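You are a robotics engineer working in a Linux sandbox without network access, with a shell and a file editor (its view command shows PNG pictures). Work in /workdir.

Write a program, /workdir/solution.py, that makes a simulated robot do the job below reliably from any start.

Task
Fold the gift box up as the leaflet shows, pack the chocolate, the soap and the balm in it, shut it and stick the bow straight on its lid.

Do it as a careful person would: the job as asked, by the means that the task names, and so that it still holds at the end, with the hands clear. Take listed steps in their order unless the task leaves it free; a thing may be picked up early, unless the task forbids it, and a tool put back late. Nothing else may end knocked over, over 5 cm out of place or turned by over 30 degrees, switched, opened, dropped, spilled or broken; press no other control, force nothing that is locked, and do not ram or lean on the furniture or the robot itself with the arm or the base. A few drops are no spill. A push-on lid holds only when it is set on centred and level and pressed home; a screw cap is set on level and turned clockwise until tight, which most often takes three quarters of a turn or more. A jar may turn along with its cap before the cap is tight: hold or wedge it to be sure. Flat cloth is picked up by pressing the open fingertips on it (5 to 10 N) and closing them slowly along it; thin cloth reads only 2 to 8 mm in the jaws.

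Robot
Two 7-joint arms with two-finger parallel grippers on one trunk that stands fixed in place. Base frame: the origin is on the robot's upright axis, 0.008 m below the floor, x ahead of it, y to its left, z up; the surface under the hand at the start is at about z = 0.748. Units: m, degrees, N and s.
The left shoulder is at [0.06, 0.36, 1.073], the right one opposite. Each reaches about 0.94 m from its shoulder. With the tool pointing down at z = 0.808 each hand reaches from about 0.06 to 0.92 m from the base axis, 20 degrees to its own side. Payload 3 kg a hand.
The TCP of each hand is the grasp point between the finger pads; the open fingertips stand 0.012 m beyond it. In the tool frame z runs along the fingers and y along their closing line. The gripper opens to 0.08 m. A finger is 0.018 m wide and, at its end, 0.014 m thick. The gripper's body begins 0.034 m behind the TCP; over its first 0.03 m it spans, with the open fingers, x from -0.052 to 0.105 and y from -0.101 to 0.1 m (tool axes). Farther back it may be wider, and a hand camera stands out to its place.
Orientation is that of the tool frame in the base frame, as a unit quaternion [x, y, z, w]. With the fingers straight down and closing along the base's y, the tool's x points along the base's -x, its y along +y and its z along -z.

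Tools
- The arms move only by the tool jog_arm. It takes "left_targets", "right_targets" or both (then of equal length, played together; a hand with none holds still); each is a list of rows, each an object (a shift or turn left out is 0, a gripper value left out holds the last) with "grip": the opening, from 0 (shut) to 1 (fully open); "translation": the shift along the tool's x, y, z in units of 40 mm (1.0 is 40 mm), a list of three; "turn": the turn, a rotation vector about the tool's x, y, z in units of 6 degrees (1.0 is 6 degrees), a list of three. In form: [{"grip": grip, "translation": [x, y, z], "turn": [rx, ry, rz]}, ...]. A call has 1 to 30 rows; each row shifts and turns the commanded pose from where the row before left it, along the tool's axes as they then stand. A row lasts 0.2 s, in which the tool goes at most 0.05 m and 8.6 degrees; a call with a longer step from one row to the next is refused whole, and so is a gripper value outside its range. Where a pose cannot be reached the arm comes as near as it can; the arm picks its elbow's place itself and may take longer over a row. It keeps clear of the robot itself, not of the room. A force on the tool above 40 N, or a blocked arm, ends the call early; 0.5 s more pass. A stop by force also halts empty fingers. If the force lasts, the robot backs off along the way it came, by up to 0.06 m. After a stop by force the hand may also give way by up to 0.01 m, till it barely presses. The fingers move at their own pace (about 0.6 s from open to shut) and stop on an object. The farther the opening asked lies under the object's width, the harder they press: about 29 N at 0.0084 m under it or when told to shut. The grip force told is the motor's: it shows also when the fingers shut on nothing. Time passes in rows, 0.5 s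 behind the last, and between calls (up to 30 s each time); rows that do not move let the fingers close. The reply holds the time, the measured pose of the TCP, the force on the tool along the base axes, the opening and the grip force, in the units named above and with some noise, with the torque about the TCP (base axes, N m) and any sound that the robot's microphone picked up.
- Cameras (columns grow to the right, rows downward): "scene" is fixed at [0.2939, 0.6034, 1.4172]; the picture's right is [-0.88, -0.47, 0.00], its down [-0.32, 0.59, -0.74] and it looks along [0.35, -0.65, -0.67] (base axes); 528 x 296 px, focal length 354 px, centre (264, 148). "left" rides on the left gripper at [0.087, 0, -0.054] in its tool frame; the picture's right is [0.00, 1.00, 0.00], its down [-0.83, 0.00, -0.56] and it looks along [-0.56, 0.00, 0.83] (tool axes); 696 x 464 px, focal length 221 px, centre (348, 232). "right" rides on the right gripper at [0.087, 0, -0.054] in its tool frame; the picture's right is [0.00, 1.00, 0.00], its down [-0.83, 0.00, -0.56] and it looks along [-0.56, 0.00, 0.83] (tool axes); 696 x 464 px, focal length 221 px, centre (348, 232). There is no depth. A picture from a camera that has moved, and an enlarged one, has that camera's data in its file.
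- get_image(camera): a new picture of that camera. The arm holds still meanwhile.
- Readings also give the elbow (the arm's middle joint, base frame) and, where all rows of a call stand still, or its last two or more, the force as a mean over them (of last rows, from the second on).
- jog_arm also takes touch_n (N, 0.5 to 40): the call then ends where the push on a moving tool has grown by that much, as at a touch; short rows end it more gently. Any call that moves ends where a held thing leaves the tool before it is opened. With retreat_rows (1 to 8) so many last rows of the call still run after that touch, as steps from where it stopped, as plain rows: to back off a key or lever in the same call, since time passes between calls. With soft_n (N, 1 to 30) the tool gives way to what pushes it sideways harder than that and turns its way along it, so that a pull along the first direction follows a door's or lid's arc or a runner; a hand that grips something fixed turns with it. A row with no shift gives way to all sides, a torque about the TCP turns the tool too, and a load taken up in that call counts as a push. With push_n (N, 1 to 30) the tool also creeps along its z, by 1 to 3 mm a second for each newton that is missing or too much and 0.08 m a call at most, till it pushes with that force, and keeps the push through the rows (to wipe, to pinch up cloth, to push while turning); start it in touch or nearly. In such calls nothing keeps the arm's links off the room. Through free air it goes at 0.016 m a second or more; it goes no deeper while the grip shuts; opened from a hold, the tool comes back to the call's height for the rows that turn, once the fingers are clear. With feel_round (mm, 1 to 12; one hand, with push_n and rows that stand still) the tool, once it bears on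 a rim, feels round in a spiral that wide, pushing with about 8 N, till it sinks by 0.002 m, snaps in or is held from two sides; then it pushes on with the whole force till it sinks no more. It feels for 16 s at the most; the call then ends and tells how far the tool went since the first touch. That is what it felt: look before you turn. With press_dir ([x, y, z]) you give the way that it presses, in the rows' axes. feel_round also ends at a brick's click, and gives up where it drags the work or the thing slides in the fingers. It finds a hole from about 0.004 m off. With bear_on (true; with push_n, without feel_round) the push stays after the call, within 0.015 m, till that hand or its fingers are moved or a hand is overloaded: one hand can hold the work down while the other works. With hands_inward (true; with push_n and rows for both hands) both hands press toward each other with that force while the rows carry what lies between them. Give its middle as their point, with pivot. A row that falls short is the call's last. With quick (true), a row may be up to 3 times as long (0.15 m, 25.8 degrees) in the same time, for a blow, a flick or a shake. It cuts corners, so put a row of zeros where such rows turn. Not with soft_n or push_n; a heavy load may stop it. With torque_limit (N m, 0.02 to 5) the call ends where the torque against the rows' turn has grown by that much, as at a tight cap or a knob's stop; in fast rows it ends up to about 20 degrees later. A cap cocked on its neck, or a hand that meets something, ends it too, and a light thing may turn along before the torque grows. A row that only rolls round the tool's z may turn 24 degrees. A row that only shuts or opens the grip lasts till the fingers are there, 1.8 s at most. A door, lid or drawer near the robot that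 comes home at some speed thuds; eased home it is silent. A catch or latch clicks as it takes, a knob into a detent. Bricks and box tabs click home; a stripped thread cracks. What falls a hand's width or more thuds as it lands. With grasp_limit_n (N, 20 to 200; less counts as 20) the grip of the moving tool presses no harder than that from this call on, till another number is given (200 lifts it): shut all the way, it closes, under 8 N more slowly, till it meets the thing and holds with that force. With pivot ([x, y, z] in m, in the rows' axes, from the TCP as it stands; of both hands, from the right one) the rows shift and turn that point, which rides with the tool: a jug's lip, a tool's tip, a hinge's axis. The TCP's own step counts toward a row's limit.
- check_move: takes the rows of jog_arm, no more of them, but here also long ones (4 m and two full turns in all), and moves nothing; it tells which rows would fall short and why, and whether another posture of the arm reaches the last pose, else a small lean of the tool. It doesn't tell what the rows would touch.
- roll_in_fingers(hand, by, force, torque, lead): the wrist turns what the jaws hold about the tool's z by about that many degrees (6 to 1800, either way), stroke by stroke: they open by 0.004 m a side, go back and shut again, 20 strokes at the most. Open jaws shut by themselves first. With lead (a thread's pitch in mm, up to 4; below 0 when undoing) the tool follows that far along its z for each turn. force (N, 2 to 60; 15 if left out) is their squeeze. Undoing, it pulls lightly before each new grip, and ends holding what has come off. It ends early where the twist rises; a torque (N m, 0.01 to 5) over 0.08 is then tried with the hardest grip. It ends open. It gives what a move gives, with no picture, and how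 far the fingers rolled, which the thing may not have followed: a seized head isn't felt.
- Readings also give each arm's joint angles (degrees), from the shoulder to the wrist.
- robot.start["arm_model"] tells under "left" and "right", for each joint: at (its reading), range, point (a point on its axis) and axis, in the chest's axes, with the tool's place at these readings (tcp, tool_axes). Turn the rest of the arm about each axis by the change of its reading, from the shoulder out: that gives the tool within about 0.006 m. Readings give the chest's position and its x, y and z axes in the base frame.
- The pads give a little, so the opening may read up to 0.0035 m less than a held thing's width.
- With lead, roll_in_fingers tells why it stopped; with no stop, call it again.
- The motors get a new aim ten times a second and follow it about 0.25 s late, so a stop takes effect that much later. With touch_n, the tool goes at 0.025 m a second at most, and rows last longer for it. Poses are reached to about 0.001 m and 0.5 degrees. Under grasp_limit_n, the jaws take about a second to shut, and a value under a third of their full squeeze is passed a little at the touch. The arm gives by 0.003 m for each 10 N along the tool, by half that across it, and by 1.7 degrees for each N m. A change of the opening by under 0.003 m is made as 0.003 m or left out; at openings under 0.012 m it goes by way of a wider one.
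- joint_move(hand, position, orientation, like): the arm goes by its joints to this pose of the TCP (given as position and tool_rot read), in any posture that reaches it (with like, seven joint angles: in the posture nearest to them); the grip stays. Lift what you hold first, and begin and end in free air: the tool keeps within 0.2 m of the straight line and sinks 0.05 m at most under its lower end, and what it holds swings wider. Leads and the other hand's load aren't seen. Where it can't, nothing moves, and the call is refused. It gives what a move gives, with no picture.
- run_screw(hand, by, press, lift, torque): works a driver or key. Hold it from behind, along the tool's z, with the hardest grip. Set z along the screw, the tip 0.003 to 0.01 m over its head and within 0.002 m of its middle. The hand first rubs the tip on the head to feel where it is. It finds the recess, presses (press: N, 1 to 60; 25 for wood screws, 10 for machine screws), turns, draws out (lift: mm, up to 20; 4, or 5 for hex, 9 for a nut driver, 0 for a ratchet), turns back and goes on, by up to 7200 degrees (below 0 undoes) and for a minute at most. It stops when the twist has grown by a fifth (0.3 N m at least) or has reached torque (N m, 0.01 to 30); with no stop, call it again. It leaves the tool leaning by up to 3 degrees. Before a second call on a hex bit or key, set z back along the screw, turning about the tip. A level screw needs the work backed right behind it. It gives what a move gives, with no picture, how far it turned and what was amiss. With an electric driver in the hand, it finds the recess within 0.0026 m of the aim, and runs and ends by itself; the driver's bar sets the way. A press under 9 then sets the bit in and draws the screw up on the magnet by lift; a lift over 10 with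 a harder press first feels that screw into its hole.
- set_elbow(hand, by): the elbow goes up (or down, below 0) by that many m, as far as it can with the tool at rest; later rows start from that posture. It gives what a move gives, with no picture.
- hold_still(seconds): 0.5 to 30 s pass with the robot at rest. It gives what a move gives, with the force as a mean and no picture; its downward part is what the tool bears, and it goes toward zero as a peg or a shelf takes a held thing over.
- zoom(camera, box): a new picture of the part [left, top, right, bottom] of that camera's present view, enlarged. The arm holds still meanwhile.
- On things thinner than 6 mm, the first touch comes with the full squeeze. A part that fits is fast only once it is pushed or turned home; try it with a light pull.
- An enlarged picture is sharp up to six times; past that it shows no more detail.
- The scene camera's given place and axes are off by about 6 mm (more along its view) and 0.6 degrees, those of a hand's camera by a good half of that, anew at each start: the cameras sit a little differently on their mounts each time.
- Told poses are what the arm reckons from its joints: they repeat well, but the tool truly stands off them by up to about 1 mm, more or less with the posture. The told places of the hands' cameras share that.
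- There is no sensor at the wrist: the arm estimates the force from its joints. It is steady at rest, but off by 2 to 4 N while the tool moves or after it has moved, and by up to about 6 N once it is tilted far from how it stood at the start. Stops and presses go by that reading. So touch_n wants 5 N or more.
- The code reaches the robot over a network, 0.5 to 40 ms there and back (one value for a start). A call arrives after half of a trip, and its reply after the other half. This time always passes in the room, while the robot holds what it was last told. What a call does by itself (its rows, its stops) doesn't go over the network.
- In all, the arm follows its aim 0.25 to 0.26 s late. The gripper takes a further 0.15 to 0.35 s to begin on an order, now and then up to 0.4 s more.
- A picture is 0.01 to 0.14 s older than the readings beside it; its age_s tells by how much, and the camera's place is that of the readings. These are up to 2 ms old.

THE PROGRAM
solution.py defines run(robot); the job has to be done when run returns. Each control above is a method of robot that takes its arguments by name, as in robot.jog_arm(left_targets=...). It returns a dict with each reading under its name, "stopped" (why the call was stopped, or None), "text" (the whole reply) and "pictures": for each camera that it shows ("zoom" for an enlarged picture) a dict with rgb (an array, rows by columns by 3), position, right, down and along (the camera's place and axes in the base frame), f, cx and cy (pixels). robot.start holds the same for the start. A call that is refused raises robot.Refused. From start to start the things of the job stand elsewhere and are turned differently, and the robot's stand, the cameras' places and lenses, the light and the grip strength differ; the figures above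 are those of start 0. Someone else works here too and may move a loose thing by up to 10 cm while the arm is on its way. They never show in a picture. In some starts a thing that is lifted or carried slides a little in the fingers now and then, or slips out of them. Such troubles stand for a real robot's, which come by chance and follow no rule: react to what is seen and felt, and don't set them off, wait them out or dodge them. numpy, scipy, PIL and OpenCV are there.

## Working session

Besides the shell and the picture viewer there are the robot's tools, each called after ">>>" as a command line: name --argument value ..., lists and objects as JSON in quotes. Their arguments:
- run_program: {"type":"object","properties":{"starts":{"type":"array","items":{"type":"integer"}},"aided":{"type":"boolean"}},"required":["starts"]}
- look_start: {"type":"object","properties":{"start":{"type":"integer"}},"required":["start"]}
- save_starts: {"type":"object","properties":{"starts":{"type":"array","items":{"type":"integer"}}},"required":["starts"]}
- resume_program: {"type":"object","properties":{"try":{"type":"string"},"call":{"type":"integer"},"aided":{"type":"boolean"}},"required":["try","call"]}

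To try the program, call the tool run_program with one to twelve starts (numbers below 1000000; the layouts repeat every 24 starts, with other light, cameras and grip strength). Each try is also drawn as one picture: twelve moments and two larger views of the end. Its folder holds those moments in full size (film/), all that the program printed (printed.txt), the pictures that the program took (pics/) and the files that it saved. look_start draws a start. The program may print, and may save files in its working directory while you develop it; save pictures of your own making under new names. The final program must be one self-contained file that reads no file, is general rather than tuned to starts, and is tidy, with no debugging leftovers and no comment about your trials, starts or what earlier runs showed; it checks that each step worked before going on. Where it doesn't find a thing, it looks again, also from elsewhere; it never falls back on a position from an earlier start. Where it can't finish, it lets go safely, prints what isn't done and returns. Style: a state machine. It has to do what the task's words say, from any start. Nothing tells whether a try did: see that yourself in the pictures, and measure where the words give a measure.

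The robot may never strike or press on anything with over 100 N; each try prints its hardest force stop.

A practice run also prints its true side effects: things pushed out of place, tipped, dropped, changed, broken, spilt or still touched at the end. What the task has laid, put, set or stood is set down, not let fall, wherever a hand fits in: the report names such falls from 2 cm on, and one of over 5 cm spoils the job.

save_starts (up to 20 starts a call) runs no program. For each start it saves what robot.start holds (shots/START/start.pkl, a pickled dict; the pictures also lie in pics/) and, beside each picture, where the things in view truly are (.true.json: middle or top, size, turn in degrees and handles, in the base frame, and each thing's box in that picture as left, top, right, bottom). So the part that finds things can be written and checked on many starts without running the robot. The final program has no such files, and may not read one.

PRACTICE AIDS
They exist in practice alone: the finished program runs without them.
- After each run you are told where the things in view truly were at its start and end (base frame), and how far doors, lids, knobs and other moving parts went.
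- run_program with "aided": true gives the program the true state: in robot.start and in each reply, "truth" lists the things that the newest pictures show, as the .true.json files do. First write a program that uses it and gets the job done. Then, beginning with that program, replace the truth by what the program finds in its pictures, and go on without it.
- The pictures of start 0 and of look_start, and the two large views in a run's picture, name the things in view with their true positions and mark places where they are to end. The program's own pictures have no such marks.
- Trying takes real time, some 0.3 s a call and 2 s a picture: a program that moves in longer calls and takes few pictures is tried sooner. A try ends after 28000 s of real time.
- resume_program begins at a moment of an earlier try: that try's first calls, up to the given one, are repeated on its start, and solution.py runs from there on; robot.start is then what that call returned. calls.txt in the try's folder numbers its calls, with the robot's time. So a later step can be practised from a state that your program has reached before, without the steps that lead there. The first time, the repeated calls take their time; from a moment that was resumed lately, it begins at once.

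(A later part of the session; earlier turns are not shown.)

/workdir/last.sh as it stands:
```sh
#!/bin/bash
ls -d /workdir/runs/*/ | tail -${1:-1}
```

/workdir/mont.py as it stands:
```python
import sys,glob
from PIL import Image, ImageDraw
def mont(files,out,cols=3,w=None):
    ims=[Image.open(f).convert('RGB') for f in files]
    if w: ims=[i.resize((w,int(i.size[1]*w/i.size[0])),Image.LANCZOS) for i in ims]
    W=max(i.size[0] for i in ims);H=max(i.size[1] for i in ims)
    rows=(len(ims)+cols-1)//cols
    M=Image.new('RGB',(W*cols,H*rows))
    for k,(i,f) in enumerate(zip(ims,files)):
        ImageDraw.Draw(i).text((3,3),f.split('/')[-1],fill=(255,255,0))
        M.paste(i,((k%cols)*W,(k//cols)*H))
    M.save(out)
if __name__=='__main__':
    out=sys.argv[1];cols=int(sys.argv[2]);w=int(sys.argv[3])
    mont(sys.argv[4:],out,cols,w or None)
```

```bash
cd /workdir && ls && cat mk.sh show.sh
```

```text
__pycache__
dry.py
exp.py
geo.py
job.py
kin.py
last.sh
lib.py
mk.sh
mont.py
pics
runs
shots
show.sh
solution.py
start0
t1.py
t_side.py
tmp
ut.py
#!/bin/bash
cd /workdir; cat "$@" > solution.py; python3 -m py_compile solution.py
#!/bin/bash
cd /workdir; d=$(./last.sh); cat $d/log.txt; grep -a -A12 Traceback $d/printed.txt | tail -1; tail -1 $d/calls.txt | cut -c1-80
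f=$(ls $d/pics/*zoom.png 2>/dev/null | tail -${1:-3}); [ -n "$f" ] && python3 mont.py tmp/m.png ${2:-${1:-3}} 480 $f
```

```bash
cd /workdir && cat lib.py exp.py
```

```text
import numpy as np, cv2, json
from scipy.spatial.transform import Rotation as Rot, Slerp

def A(*v): return np.array(v, float)
def unit(v):
    v=np.asarray(v,float); return v/np.linalg.norm(v)
def rot(axis,deg): return Rot.from_rotvec(unit(axis)*np.radians(deg)).as_matrix()
X,Y,Z=np.eye(3)
def frame(z,y=None,x=None):
    z=unit(z)
    if y is not None:
        y=unit(y-z*np.dot(y,z)); return np.c_[np.cross(y,z),y,z]
    x=unit(x-z*np.dot(x,z)); return np.c_[x,np.cross(z,x),z]
DOWN=frame(-Z,Y)
def ang(Ra,Rb): return np.degrees(Rot.from_matrix(Ra.T@Rb).magnitude())

class Arms:
    def __init__(s,robot):
        s.robot=robot; s.r=robot.start; s.truth={}
        s.grip={h:min(1,s.r[h+'_width']/0.08) for h in('left','right')}
        s.cmd={}
        s.take(robot.start); s.sync()
    def take(s,r):
        if 'left_position' in r: s.r=r
        for t in r.get('truth') or []: s.truth[t['name']]=t
        return r
    def pose(s,h): return A(*s.r[h+'_position']),Rot.from_quat(s.r[h+'_tool_rot']).as_matrix()
    def sync(s):
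        for h in('left','right'): s.cmd[h]=s.pose(h)
    def rows(s,h,poses):
        p,R=s.cmd[h]; out=[]
        for q in poses:
            row={'translation':(R.T@(q[0]-p)/0.04).tolist(),'turn':(np.degrees(Rot.from_matrix(R.T@q[1]).as_rotvec())/6).tolist()}
            if len(q)>2 and q[2] is not None: row['grip']=float(np.clip(q[2]/0.08,0,1))
            out.append(row); p,R=q[0],q[1]
        return out
    def play(s,paths,**kw):
        n=len(next(iter(paths.values()))); i=0
        while i<n:
            args={h+'_targets':s.rows(h,P[i:i+30]) for h,P in paths.items()}
            r=s.take(s.robot.jog_arm(**args,**kw))
            for h,P in paths.items(): s.cmd[h]=P[i:i+30][-1][:2]
            if r['stopped'] or 'out of reach' in r['text']:
                s.sync()
                if 'left the tool' in (r['stopped'] or ''):
                    i+=int(r['stopped'].split()[3])-1; print('slip',r['t'])
                    return s.go(**{h:P[i:] for h,P in paths.items()},**kw)
                if 'touch_n' not in kw: raise RuntimeError(r['stopped'] or r['text'][r['text'].find('out of reach')-12:][:300])
                break
            i+=30
        return r
    def go(s,step=0.04,turn=8,**kw):
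        goals={h:kw.pop(h) for h in('left','right') if h in kw}
        goals={h:(g if isinstance(g,list) else [g]) for h,g in goals.items()}
        m=len(next(iter(goals.values())))
        paths={h:[] for h in goals}; cur={h:s.cmd[h] for h in goals}
        for k in range(m):
            n=max(1,*[int(np.ceil(max(np.linalg.norm(g[k][0]-cur[h][0])/step,ang(g[k][1],cur[h][1])/turn)-1e-6)) for h,g in goals.items()])
            for h,g in goals.items():
                p,R=cur[h]; q=g[k]; rv=Rot.from_matrix(R.T@q[1]).as_rotvec()
                for i in range(1,n+1):
                    paths[h].append((p+(q[0]-p)*i/n,R@Rot.from_rotvec(rv*i/n).as_matrix(),q[2] if len(q)>2 else None))
                cur[h]=q[:2]
        return s.play(paths,**kw)
def project(pic,P):
    d=np.asarray(P,float)-pic['position']
    z=d@pic['along']
    return np.stack([pic['cx']+pic['f']*(d@pic['right'])/z,pic['cy']+pic['f']*(d@pic['down'])/z],-1)
LOG=open('log.txt','w')
def ex(*a,**k): pass
def log(*a): print(*a,file=LOG,flush=True)
SH={'front wall':'f','back wall':'b','lid':'lid','tuck flap':'tuck'}
for m in('left','right'): SH.update({m+' outer wall':m[0]+'o',m+' wall top':m[0]+'t',m+' inner wall':m[0]+'i',m+' front ear':m[0]+'fe',m+' back ear':m[0]+'be',m+' lid wing':m[0]+'w'})
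def short(n): return SH.get(n[9:],n)
HAND={1:'right',-1:'left'}
class Box:
    def __init__(s,o,yaw,side=1): s.o=o; s.yaw=yaw; s.R=rot(Z,yaw); s.side=side
    @staticmethod
    def of(t): return Box(A(*t['centre']),t['yaw'])
    def mirror(s,side): return Box(s.o,s.yaw,side)
    def moved(s,u,v,yaw): return Box(s.P(A(u,v,0)),s.yaw+yaw)
    def P(s,p): return s.o+s.R@(A(*p)*A(s.side,1,1))/1000
    def loc(s,p): return s.R.T@(A(*p)-s.o)*1000*A(s.side,1,1)
    def at(s,p,R,w=None,off=(0,0,0)):
        p=A(*p)-R@A(*off)
        if s.side<0: R=np.diag([-1,1,1])@R@np.diag([1,-1,1])
        return s.P(p),s.R@R,None if w is None else w/1000
_last={}
def state(a,tag,B=None,hands='lr',r=None,j=False):
    r=r or a.r
    T={t['name']:t for t in r.get('truth') or []}
    def el(*ns):
        for n in ns:
            if 'gift box '+n in T:
                x=B.R.T@A(*T['gift box '+n]['axis']); return np.degrees(np.arctan2(x[2],x[1]))%180
    e=el('left back ear','right back ear')
    if 'gift box back wall' not in T and e is not None: T['gift box back wall']={'now':e}
    s=' '.join(f"{short(n)}={t['now']:.0f}" for n,t in sorted(T.items()) if 'now' in t and abs(t['now']-_last.get(n,0))>1.5 and not _last.update({n:t['now']}))
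    b=T.get('gift box'); q=a.r
    extra=[l[:100] for l in r['text'].split('\n') if not l.startswith(('t:','left_','right_','chest','left joints','right joints','taken','mean'))]
    extra=['TOUCH' if 'as much as was asked' in l else l for l in extra]
    f=lambda v,d=0:','.join(f'{x+0.0:.{d}f}' for x in np.round(v,d))
    pos=' '.join(f"{h[0].upper()}[{f(B.loc(q[h+'_position']),1)}]F[{f(B.R.T@A(*q[h+'_force']))}]w{q[h+'_width']*1000:.1f}"+(f"J[{f(q[h+'_joint angles'])}]" if j else '') for h in('left','right') if h[0] in hands)
    log(tag,q['t'],s,'|',b and f"{f(B.loc(b['centre']))} y{b['yaw']-B.yaw:.0f} t{b['tilt']}",pos,*extra)
def snap(a,B,c=(0,0,60),rad=0.2):
    pic=SCENE
    P=B.P(c); x,y=project(pic,P); k=rad*pic['f']/((P-pic['position'])@pic['along'])
    a.take(a.robot.zoom(camera='scene',box=[max(0,int(x-k)),max(0,int(y-k*0.56)),min(528,int(x+k)),min(296,int(y+k*0.56))]))
def PF(th,u,r=48):
    d=rot(X,-th)@-Y
    return A(u,-56,0)+d*r,frame(-d,x=-X)
def PW(th,be,cam=-1,u=118):
    d=rot(X,th)@Y; e=rot(X,th+be)@Y
    return A(u,56,0)+d*60+e*72,frame(-X,x=e*cam)
def up(q,dz=0,tilt=0):
    R=rot(X,tilt); c=A(0,-56,0)
    return R@(q[0]-c)+c+A(0,0,dz),R@q[1]
SCENE={'position':A(*[0.5578, -0.1585, 1.7776]),'right':A(*[0.8122, -0.5833, 0.0]),'down':A(*[-0.5707, -0.7946, -0.207]),'along':A(*[0.1207, 0.1681, -0.9783]),'f':291.0,'cx':264.0,'cy':148.0}
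def HOLD(th=90,r=47,u=-60,lean=15):
    W=rot(X,90-th); R=rot(Y,-lean)@frame(-Z,x=-X)
    return A(u,-56,0)+W@(Z*47-R[:,2]*(r-47)),W@R
def tipped(q,deg):
    R=rot(X,-deg); c=A(0,56,0)
    return R@(q[0]-c)+c,R@q[1]
def EAR(s,al,e=36,gap=0):
    R=rot(Z,-25 if s<0 else 0)@rot(Y,58 if s<0 else 66)@frame(-Z,x=-X)
    d=rot(Z,-al*s)@X; n=rot(Z,-al*s)@Y*s
    return A(83.5,56*s,37)+d*e+n*(1+gap+14*abs(n@R[:,1])+9*abs(n@R[:,0]))-R[:,2]*12,R
def CHAIN(th,r=103,tilt=40):
    R=rot(Z,-20)@rot(Y,tilt)@frame(-Z,x=-X)
    return A(85.7,-30,0)+rot(Y,-th)@A(r,0,-1)-R@A(9,0,12),R
def jm(a,h,q,like):
    a.take(a.robot.joint_move(hand=h,position=q[0].tolist(),orientation=Rot.from_matrix(q[1]).as_quat().tolist(),like=like)); a.cmd[h]=q[:2]
def SWEEP(s,al): return EAR(s,al,np.interp(al,[0,20,40,60,80,100,110],[38,31,27,25,28,36,38]))
def SR(tilt): return rot(Y,tilt)@frame(-Z,x=-Y)
def PUSH(u,z,w=56,tilt=25,v=0):
    R=SR(tilt); return A(u,v,z)-R@A(0,w/2+14,12),R,w
def ROLL(phi,r,tilt,w=None,v=0):
    f=np.radians(phi); R=SR(tilt)
    c=A(85.7-4.7*np.sin(f/2)-r*np.sin(f)+.75*np.cos(f),v,60+4.7*np.cos(f/2)+r*np.cos(f)+.75*np.sin(f))
    w=w or (86.5-c[0])/np.cos(np.radians(tilt))
    return c-R@A(0,w/2,12),R,w
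EDGE={0: (0.434, 0.0), 1: (0.452, 5.0), 2: (0.426, 2.5), 3: (0.452, -2.5), 4: (0.456, 7.0), 5: (0.48, -4.5), 6: (0.484, -2.25), 7: (0.476, -4.25), 8: (0.452, -2.5), 9: (0.43, -1.0), 10: (0.486, -6.0), 11: (0.462, 1.0), 12: (0.474, -2.75), 13: (0.49, -4.5), 14: (0.462, -1.5), 15: (0.484, -3.0), 16: (0.486, 0.75), 17: (0.454, -0.75), 18: (0.492, -3.25), 19: (0.47, -2.25), 20: (0.498, -2.5), 21: (0.466, 3.5), 22: (0.47, 6.0), 23: (0.426, 1.25)}
LAY= {0: [0.557, 0.116, 0.749], 1: [0.582, 0.228, 0.731], 2: [0.564, 0.259, 0.732], 3: [0.592, 0.191, 0.742], 4: [0.582, 0.233, 0.744], 5: [0.632, 0.195, 0.735], 6: [0.598, 0.089, 0.746], 7: [0.611, 0.29, 0.739], 8: [0.588, 0.176, 0.743], 9: [0.591, 0.204, 0.732], 10: [0.603, 0.24, 0.749], 11: [0.606, 0.251, 0.739], 12: [0.595, 0.128, 0.749], 13: [0.629, 0.231, 0.743], 14: [0.595, 0.267, 0.743], 15: [0.627, 0.254, 0.738], 16: [0.619, 0.119, 0.748], 17: [0.584, 0.095, 0.746], 18: [0.65, 0.252, 0.75], 19: [0.6, 0.074, 0.739], 20: [0.624, 0.213, 0.741], 21: [0.58, 0.16, 0.74], 22: [0.625, 0.227, 0.738], 23: [0.594, 0.216, 0.732]}
def NIP(s,u,v,w,h=34):
    """tip edge of the inner pad (the one nearer the box middle) at u, |v|"""
    R=rot(Z,-25 if s<0 else 0)@rot(Y,58 if s<0 else 66)@frame(-Z,x=-X)
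    return A(u,v*s,h)-R@A(0,-s*w/2,12),R,w
import pickle
_take=Arms.take; _ST=[]
def _tk(s,r):
    if 'left_position' in r:
        _ST.append({k:v for k,v in r.items() if k!='pictures'}); pickle.dump(_ST,open('states.pkl','wb'))
    return _take(s,r)
Arms.take=_tk
```

```bash
cd /workdir && cat job.py t1.py
```

```text
#JOB
def ER(s): return rot(Z,-25)@rot(Y,58)@frame(-Z,x=-X) if s<0 else rot(Z,-5)@rot(Y,68)@frame(-Z,x=-X)@rot(Z,-6)
def NIP(s,u,v,w,h=36):
    R=ER(s); return A(u,v*s,h)-R@A(0,-s*w/2,12),R,w
def EAR(s,al,e=36,gap=0):
    R=ER(s); d=rot(Z,-al*s)@X; n=rot(Z,-al*s)@Y*s
    return A(83.5,56*s,37)+d*e+n*(1+gap+14*abs(n@R[:,1])+9*abs(n@R[:,0]))-R[:,2]*12,R
def seen(a,z):
    B=Box.of(a.truth['gift box']); B.o[2]=z; return B
def held(a,h):
    if a.r[h+'_width']<0.001: raise RuntimeError('missed')
def slide(a):
    B=Box.of(a.truth['gift box']); ex(B,touch='rbe lbe ro lo rt lt ri li')
    s=min(LAY,key=lambda k:np.linalg.norm(A(*LAY[k])-B.o)); x0,al=EDGE[s]
    G=Box(A(x0,B.o[1],B.o[2]),al-90).moved(0,72,0)
    D=frame(-Z,x=-Y)
    sp=lambda B,s,z:B.at((s*147.5,71,z),D,0,(0,0,12))
    a.go(left=sp(B,-1,100),right=sp(B,1,100),step=0.048); a.go(left=sp(B,-1,6),right=sp(B,1,6))
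    a.go(left=sp(B,-1,-4),right=sp(B,1,-4),step=0.004)
    path=[Box(B.o+(G.o-B.o)*k,B.yaw+(G.yaw-B.yaw)*k) for k in np.linspace(0,1,11)]; ex(G,off=1)
    a.go(left=[sp(b,-1,-3) for b in path],right=[sp(b,1,-3) for b in path])
    a.go(left=sp(G.moved(0,10,0),-1,60),right=sp(G.moved(0,10,0),1,60))
    if hasattr(a.robot,'note_'): a.robot.truth=None; a.truth['gift box']={'centre':G.o,'yaw':G.yaw}
    return seen(a,B.o[2])
def walls(a,B):
    ex(B,off=0,touch='f')
    L=lambda f,dz=0,t=0:B.at(*up(PF(f,68),dz,t),0)
    W=lambda th,be,dz=0,t=0,u=118,w=0:B.at(*up(PW(th,be,u=u),dz,t),w)
    a.go(left=[B.at(*up(PF(60,0,110),60),50),B.at(*PF(15,68,100),50)],right=[B.at((200,100,200),frame(-Z-X,x=-Y),60),W(0,0,140,0,190,60)])
    a.go(left=B.at(*PF(15,68),50),step=0.02); a.go(left=L(15)); held(a,'left'); ex(B,off=1)
    a.go(left=[L(15,210)]*2,right=[W(0,0,210,-19.5,170,60),W(0,0,210,-19.5,118,60)],step=0.03)
    a.go(right=W(0,0,210,-19.5)); held(a,'right')
    K=((12,15,12,120,-3),(15,50,12,40,0),(15,70,11,30,0),(15,90,10,30,0),(15,105,8,30,0),(15,120,5,30,0),(15,132,3,35,0),(15,142,2,40,0))
    a.go(left=[L(f,dz,t) for f,th,be,dz,t in K],right=[W(th,be,dz,t) for f,th,be,dz,t in K],turn=6)
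    a.take(a.robot.hold_still(seconds=12)); state(a,'b141',B,'r',j=True)
    K=((125,2,30),(110,2,20),(95,2,10),(84,2,-1))
    a.go(left=[L(15,k[2]) for k in K],right=[W(*k) for k in K]); ex(B,off=0,b=84,f=15,touch='f rw')
    a.go(right=W(84,2,w=70)); a.go(right=W(84,2,u=200,w=70)); state(a,'b',B,'')
    ex(B,f=90); a.go(left=[L(f,-2) for f in(30,45,60,75,90)]); a.take(a.robot.hold_still(seconds=4)); state(a,'f90',B,'l',j=True)
    ex(B,f=52); a.go(left=[L(f,-1) for f in(75,62,51)]); a.go(left=B.at(*PF(51,68),50)); state(a,'f',B,'')
    a.go(left=B.at(*PF(51,68,170),50))
LIKE={'hold':[-17,50,58,125,-100,45,20],'ears':[4,30,23,137,133,39,4]}
def mover(a,B,h): return lambda L,**k:a.go(**{h:[B.at(*q[:2],q[2] if len(q)>2 else 0) for q in L]},**k)
def wait(a,s): a.take(a.robot.hold_still(seconds=s))
def hold(a,B,f):
    h=HAND[-B.side]; go=mover(a,B,h)
    jm(a,h,B.at(*HOLD(f,140)),LIKE['hold'])
    go([(*HOLD(f),50)],step=0.03); go([HOLD(f)]); state(a,'pinch',B,h[0],j=True); held(a,h); ex(B,f=90)
    go([up(HOLD(t),z) for t,z in zip(np.linspace(f,90,4),(0,-1,-2,-3))])
def side(a,B):
    h=HAND[B.side]; o=HAND[-B.side]; go=mover(a,B,h); m=h[0]
    E=lambda touch='',**k:ex(B,touch='f b '+' '.join(m+t for t in touch.split()),**{n if n=='b' else m+n:v for n,v in k.items()})
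    jm(a,h,B.at(*up(EAR(-1,0,110,10),150)),LIKE['ears']); E('fe')
    go([up(EAR(-1,0,80,10),40),EAR(-1,0,70,10),EAR(-1,0,36,8)]); E('fe',fe=138)
    go([SWEEP(-1,al) for al in(20,40,60,80,100,115)]+[EAR(-1,al,30) for al in(128,139)]); wait(a,5); state(a,'fe',B,m,j=True); E('fe',fe=80)
    go([EAR(-1,al,30) for al in(120,100,85,75)]+[EAR(-1,90,36,75),EAR(1,0,80,20),EAR(1,0,42,14)]); E('be',b=92,be=25)
    go([EAR(1,al,e) for al,e in((0,42),(20,40),(40,36))]); E('be',be=100)
    go([EAR(1,al,e) for al,e in((60,34),(80,32),(100,32))]); E('be',be=138,b=87)
    go([EAR(1,al,e) for al,e in((115,30),(128,28),(139,27))]); wait(a,5); state(a,'be',B,m,j=True); E('be',be=80)
    go([EAR(1,al,30) for al in(120,100,85,75)]+[EAR(1,90,36,75)]); state(a,'off',B,''); ex(B,off=1)
    R=CHAIN(0)[1]; H=lambda t,z=-3:B.at(*up(HOLD(t),z),0); T=lambda u,z:B.at((u,-30,z),R,0,(9,0,12))
    a.go(**{o:[H(90,0)]+[B.at(*tipped(HOLD(90),18),0)]*2,h:[T(225,60),T(222,18),T(204,18)]}); state(a,'under',B,m)
    a.go(**{o:H(90),h:B.at(*CHAIN(20),0)},turn=4); state(a,'scoop',B,''); ex(B,off=0); E('i t o',o=45)
    go([CHAIN(t) for t in range(30,91,10)]); wait(a,2); state(a,'up',B,'')
    go([CHAIN(65),CHAIN(40),CHAIN(30,150)]); state(a,'rel',B,''); E('w i t o')
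    if B.side>0:
        R=rot(Y,75)@frame(-Z,x=-X)
        go([(A(215,40,130),R),(A(165,125,130),R),(A(120,125,130),R)]); go([(A(120,60,130),R)],step=0.02)
        go([(A(120,100,130),R)],step=0.01); go([(A(165,100,135),R)]); state(a,'back',B,'')
    go([(A(230,0,130),SR(25),56)]); E('fe be i t o',o=90,t=45,i=45)
    go([PUSH(205,60),PUSH(170,60)]+[PUSH(*p) for p in((145,82),(115,96),(85,98),(60,92),(45,80))])
    go([ROLL(*k) for k in((90,32,25,56),(90,32,25,48),(90,32,25),(105,32,20))]); state(a,'105',B,m)
    for k in((120,33,15),(135,34,11),(150,36,8),(165,38,4)): go([ROLL(*k)])
    go([(A(83.4,0,36),SR(0),0)]); state(a,'shut',B)
    go([(A(83.4,0,25),SR(0),9)]); state(a,'seat',B,m)
    for z in(22,19,16,13):
        go([(A(83.4,0,z),SR(0),14)]); state(a,f'z{z}',B,m,j=z==22)
        if 'click' in a.r['text']: break
    go([(A(83.4,0,32),SR(0),40),(A(83.4,0,100),SR(0),40),(A(200,-30,150),SR(15),40)]); state(a,'done',B,''); E(o=90,t=90,i=90,fe=90,be=90)
    go=mover(a,B,o); go([HOLD(90)]); go([(*HOLD(90),40)]); go([(*HOLD(90,140),40),(A(-200,-56,160),HOLD()[1],40)])
HINGE=A(0,59.1,59.9)
def DIR(a): return rot(X,a)@Y
def TUCK(a,t,u=45,r=46): return HINGE+X*u+DIR(a)*110+DIR(a+t)*r,frame(-DIR(a+t),x=X)
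def WING(a,g,e=41,l=70):
    d=rot(DIR(a),-g)@X; return HINGE+X*77.5+DIR(a)*l+d*e,frame(-d,x=DIR(a))
def NIPW(a,u,n,w,l=80):
    R=frame(-X,x=DIR(a)); return HINGE+X*(u+12)+DIR(a)*l+DIR(a+90)*(n-w/2),R,w
def tuck(a,B):
    go=mover(a,B,'left'); ex(B,touch='f tuck')
    go([(A(200,-30,260),SR(0),70)]); jm(a,'left',B.at(*TUCK(87,0,r=110)),LIKE['hold'])
    go([(*TUCK(87,0),70)],step=0.03); go([TUCK(87,0)]); state(a,'pinch',B,'l',j=True); held(a,'left'); ex(B,lid=-50,tuck=108)
    go([TUCK(87-52*k,108*k) for k in np.linspace(0,1,9)[1:]]); wait(a,4); state(a,'fold',B,'l',j=True); ex(B,lid=-30,tuck=61)
    go([TUCK(87-52*k,108*k) for k in(0.85,0.7,0.56)]); go([(*TUCK(58,60),60)]); go([(*TUCK(58,60,r=100),60),(*TUCK(58,60,250,100),60)]); state(a,'off',B,'')
def let_go(a,B):
    go=mover(a,B,HAND[-B.side]); go([HOLD(90)]); go([(*HOLD(90),40)]); go([(*HOLD(90,140),40),(A(-200,-56,160),HOLD()[1],40)])
ITEM={'chocolate':(42,16,-30.5,4,29),'balm':(46,17,28,28,29),'soap':(54,18,24,-11,31)}
def pack(a,B,n):
    w,h,u,v,z=ITEM[n]; t=a.truth[n]; I=Box(A(*t['centre']),t['yaw']); go=mover(a,I,'right'); dv=10*(n=='soap')
    go([(A(0,dv,110),SR(0),w+20)]); go([(A(0,dv,16-h/2),SR(0),w+20)],step=0.03)
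    go([(A(0,dv,16-h/2),SR(0),0)],grasp_limit_n=20); state(a,n,B,'r',j=True); log(a.r['right_grasp_force'])
    a.go(right=[I.at((0,dv,95),SR(0),0),B.at((u,v,100),SR(0),0),B.at((u,v,z+8),SR(0),0)],step=0.03); go=mover(a,B,'right')
    go([(A(u,v,z),SR(0))],step=0.003); state(a,'down',B,'r'); w=a.r['right_width']*1000+5
    go([(A(u,v,z),SR(0),w)]); go([(A(u,v,110),SR(0),w)]); log(B.loc(a.truth[n]['centre']),a.truth[n]['yaw'])
def wings(a,B,la):
    both=lambda L,**k:a.go(**{h:[B.mirror(s).at(*q[:2],q[2] if len(q)>2 else 0) for q in L] for s,h in HAND.items()},**k); ex(B,touch='lw rw lid')
    both([(A(260,0,220),SR(0),60)],grasp_limit_n=200)
    for s,h in HAND.items(): jm(a,h,B.mirror(s).at(*up(WING(la,0,140),60)),[0,50,15,100,78,55,35])
    both([(*WING(la,0,90),60),(*WING(la,0),60)],step=0.03); both([WING(la,0)]); state(a,'pinch',B,j=True); ex(B,lw=62,rw=62)
    both([WING(la,g) for g in(12,25,37,50,62)]); wait(a,4); state(a,'fold',B,j=True); ex(B,lw=35,rw=35)
    both([WING(la,g) for g in(48,35)]); both([(*WING(la,35),30)]); both([(*WING(la,35,80),30),NIPW(la,140,2,20)]); state(a,'off',B,''); ex(B,lw=115,rw=115)
    both([NIPW(la,*k) for k in((115,4,20),(104,16,30),(92,23,38),(79,24,38),(69,22,36))],step=0.02); state(a,'in',B)
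    both([NIPW(la,68.5,21,24)]); state(a,'nip',B)
    for k in(0.33,0.66,1):
        ex(B,off=1); both([NIPW(la+(146-la)*f,68.5,21,24,80-6*f) for f in k-A(0.22,0.11,0)]); state(a,'roll',B,j=k==1)
    ex(B,off=0,lid=59); wait(a,4); both([NIPW(146,68.5,21,36,74)]); both([NIPW(146,130,21,36,74)],step=0.02); state(a,'off',B,'')
def run(robot):
    a=Arms(robot); B=Box(A(0.561,0.073,0.739),-91.7,-1); ex(B,f=90,b=87,touch='f',**{m+n:90 for m in'lr' for n in('fe','be','o','t','i')})
    go=mover(a,B,'left'); go([(A(83.4,0,38),SR(0),40)]); go([(A(83.4,0,100),SR(0),40)])
    tuck(a,B); B=B.moved(0,35,0).mirror(-1); ex(B,off=1); mover(a,B,'right')([up(HOLD(90),1)],step=0.02); ex(B,off=0); let_go(a,B)
    if not hasattr(robot,'note_'): B=seen(a,0.739)
    B=B.mirror(1); log(B.o,B.yaw); jm(a,'right',B.at((300,0,200),SR(0)),[20,20,0,110,0,50,20])
    for n in ITEM: pack(a,B,n)
    wings(a,B,57); snap(a,B)
```

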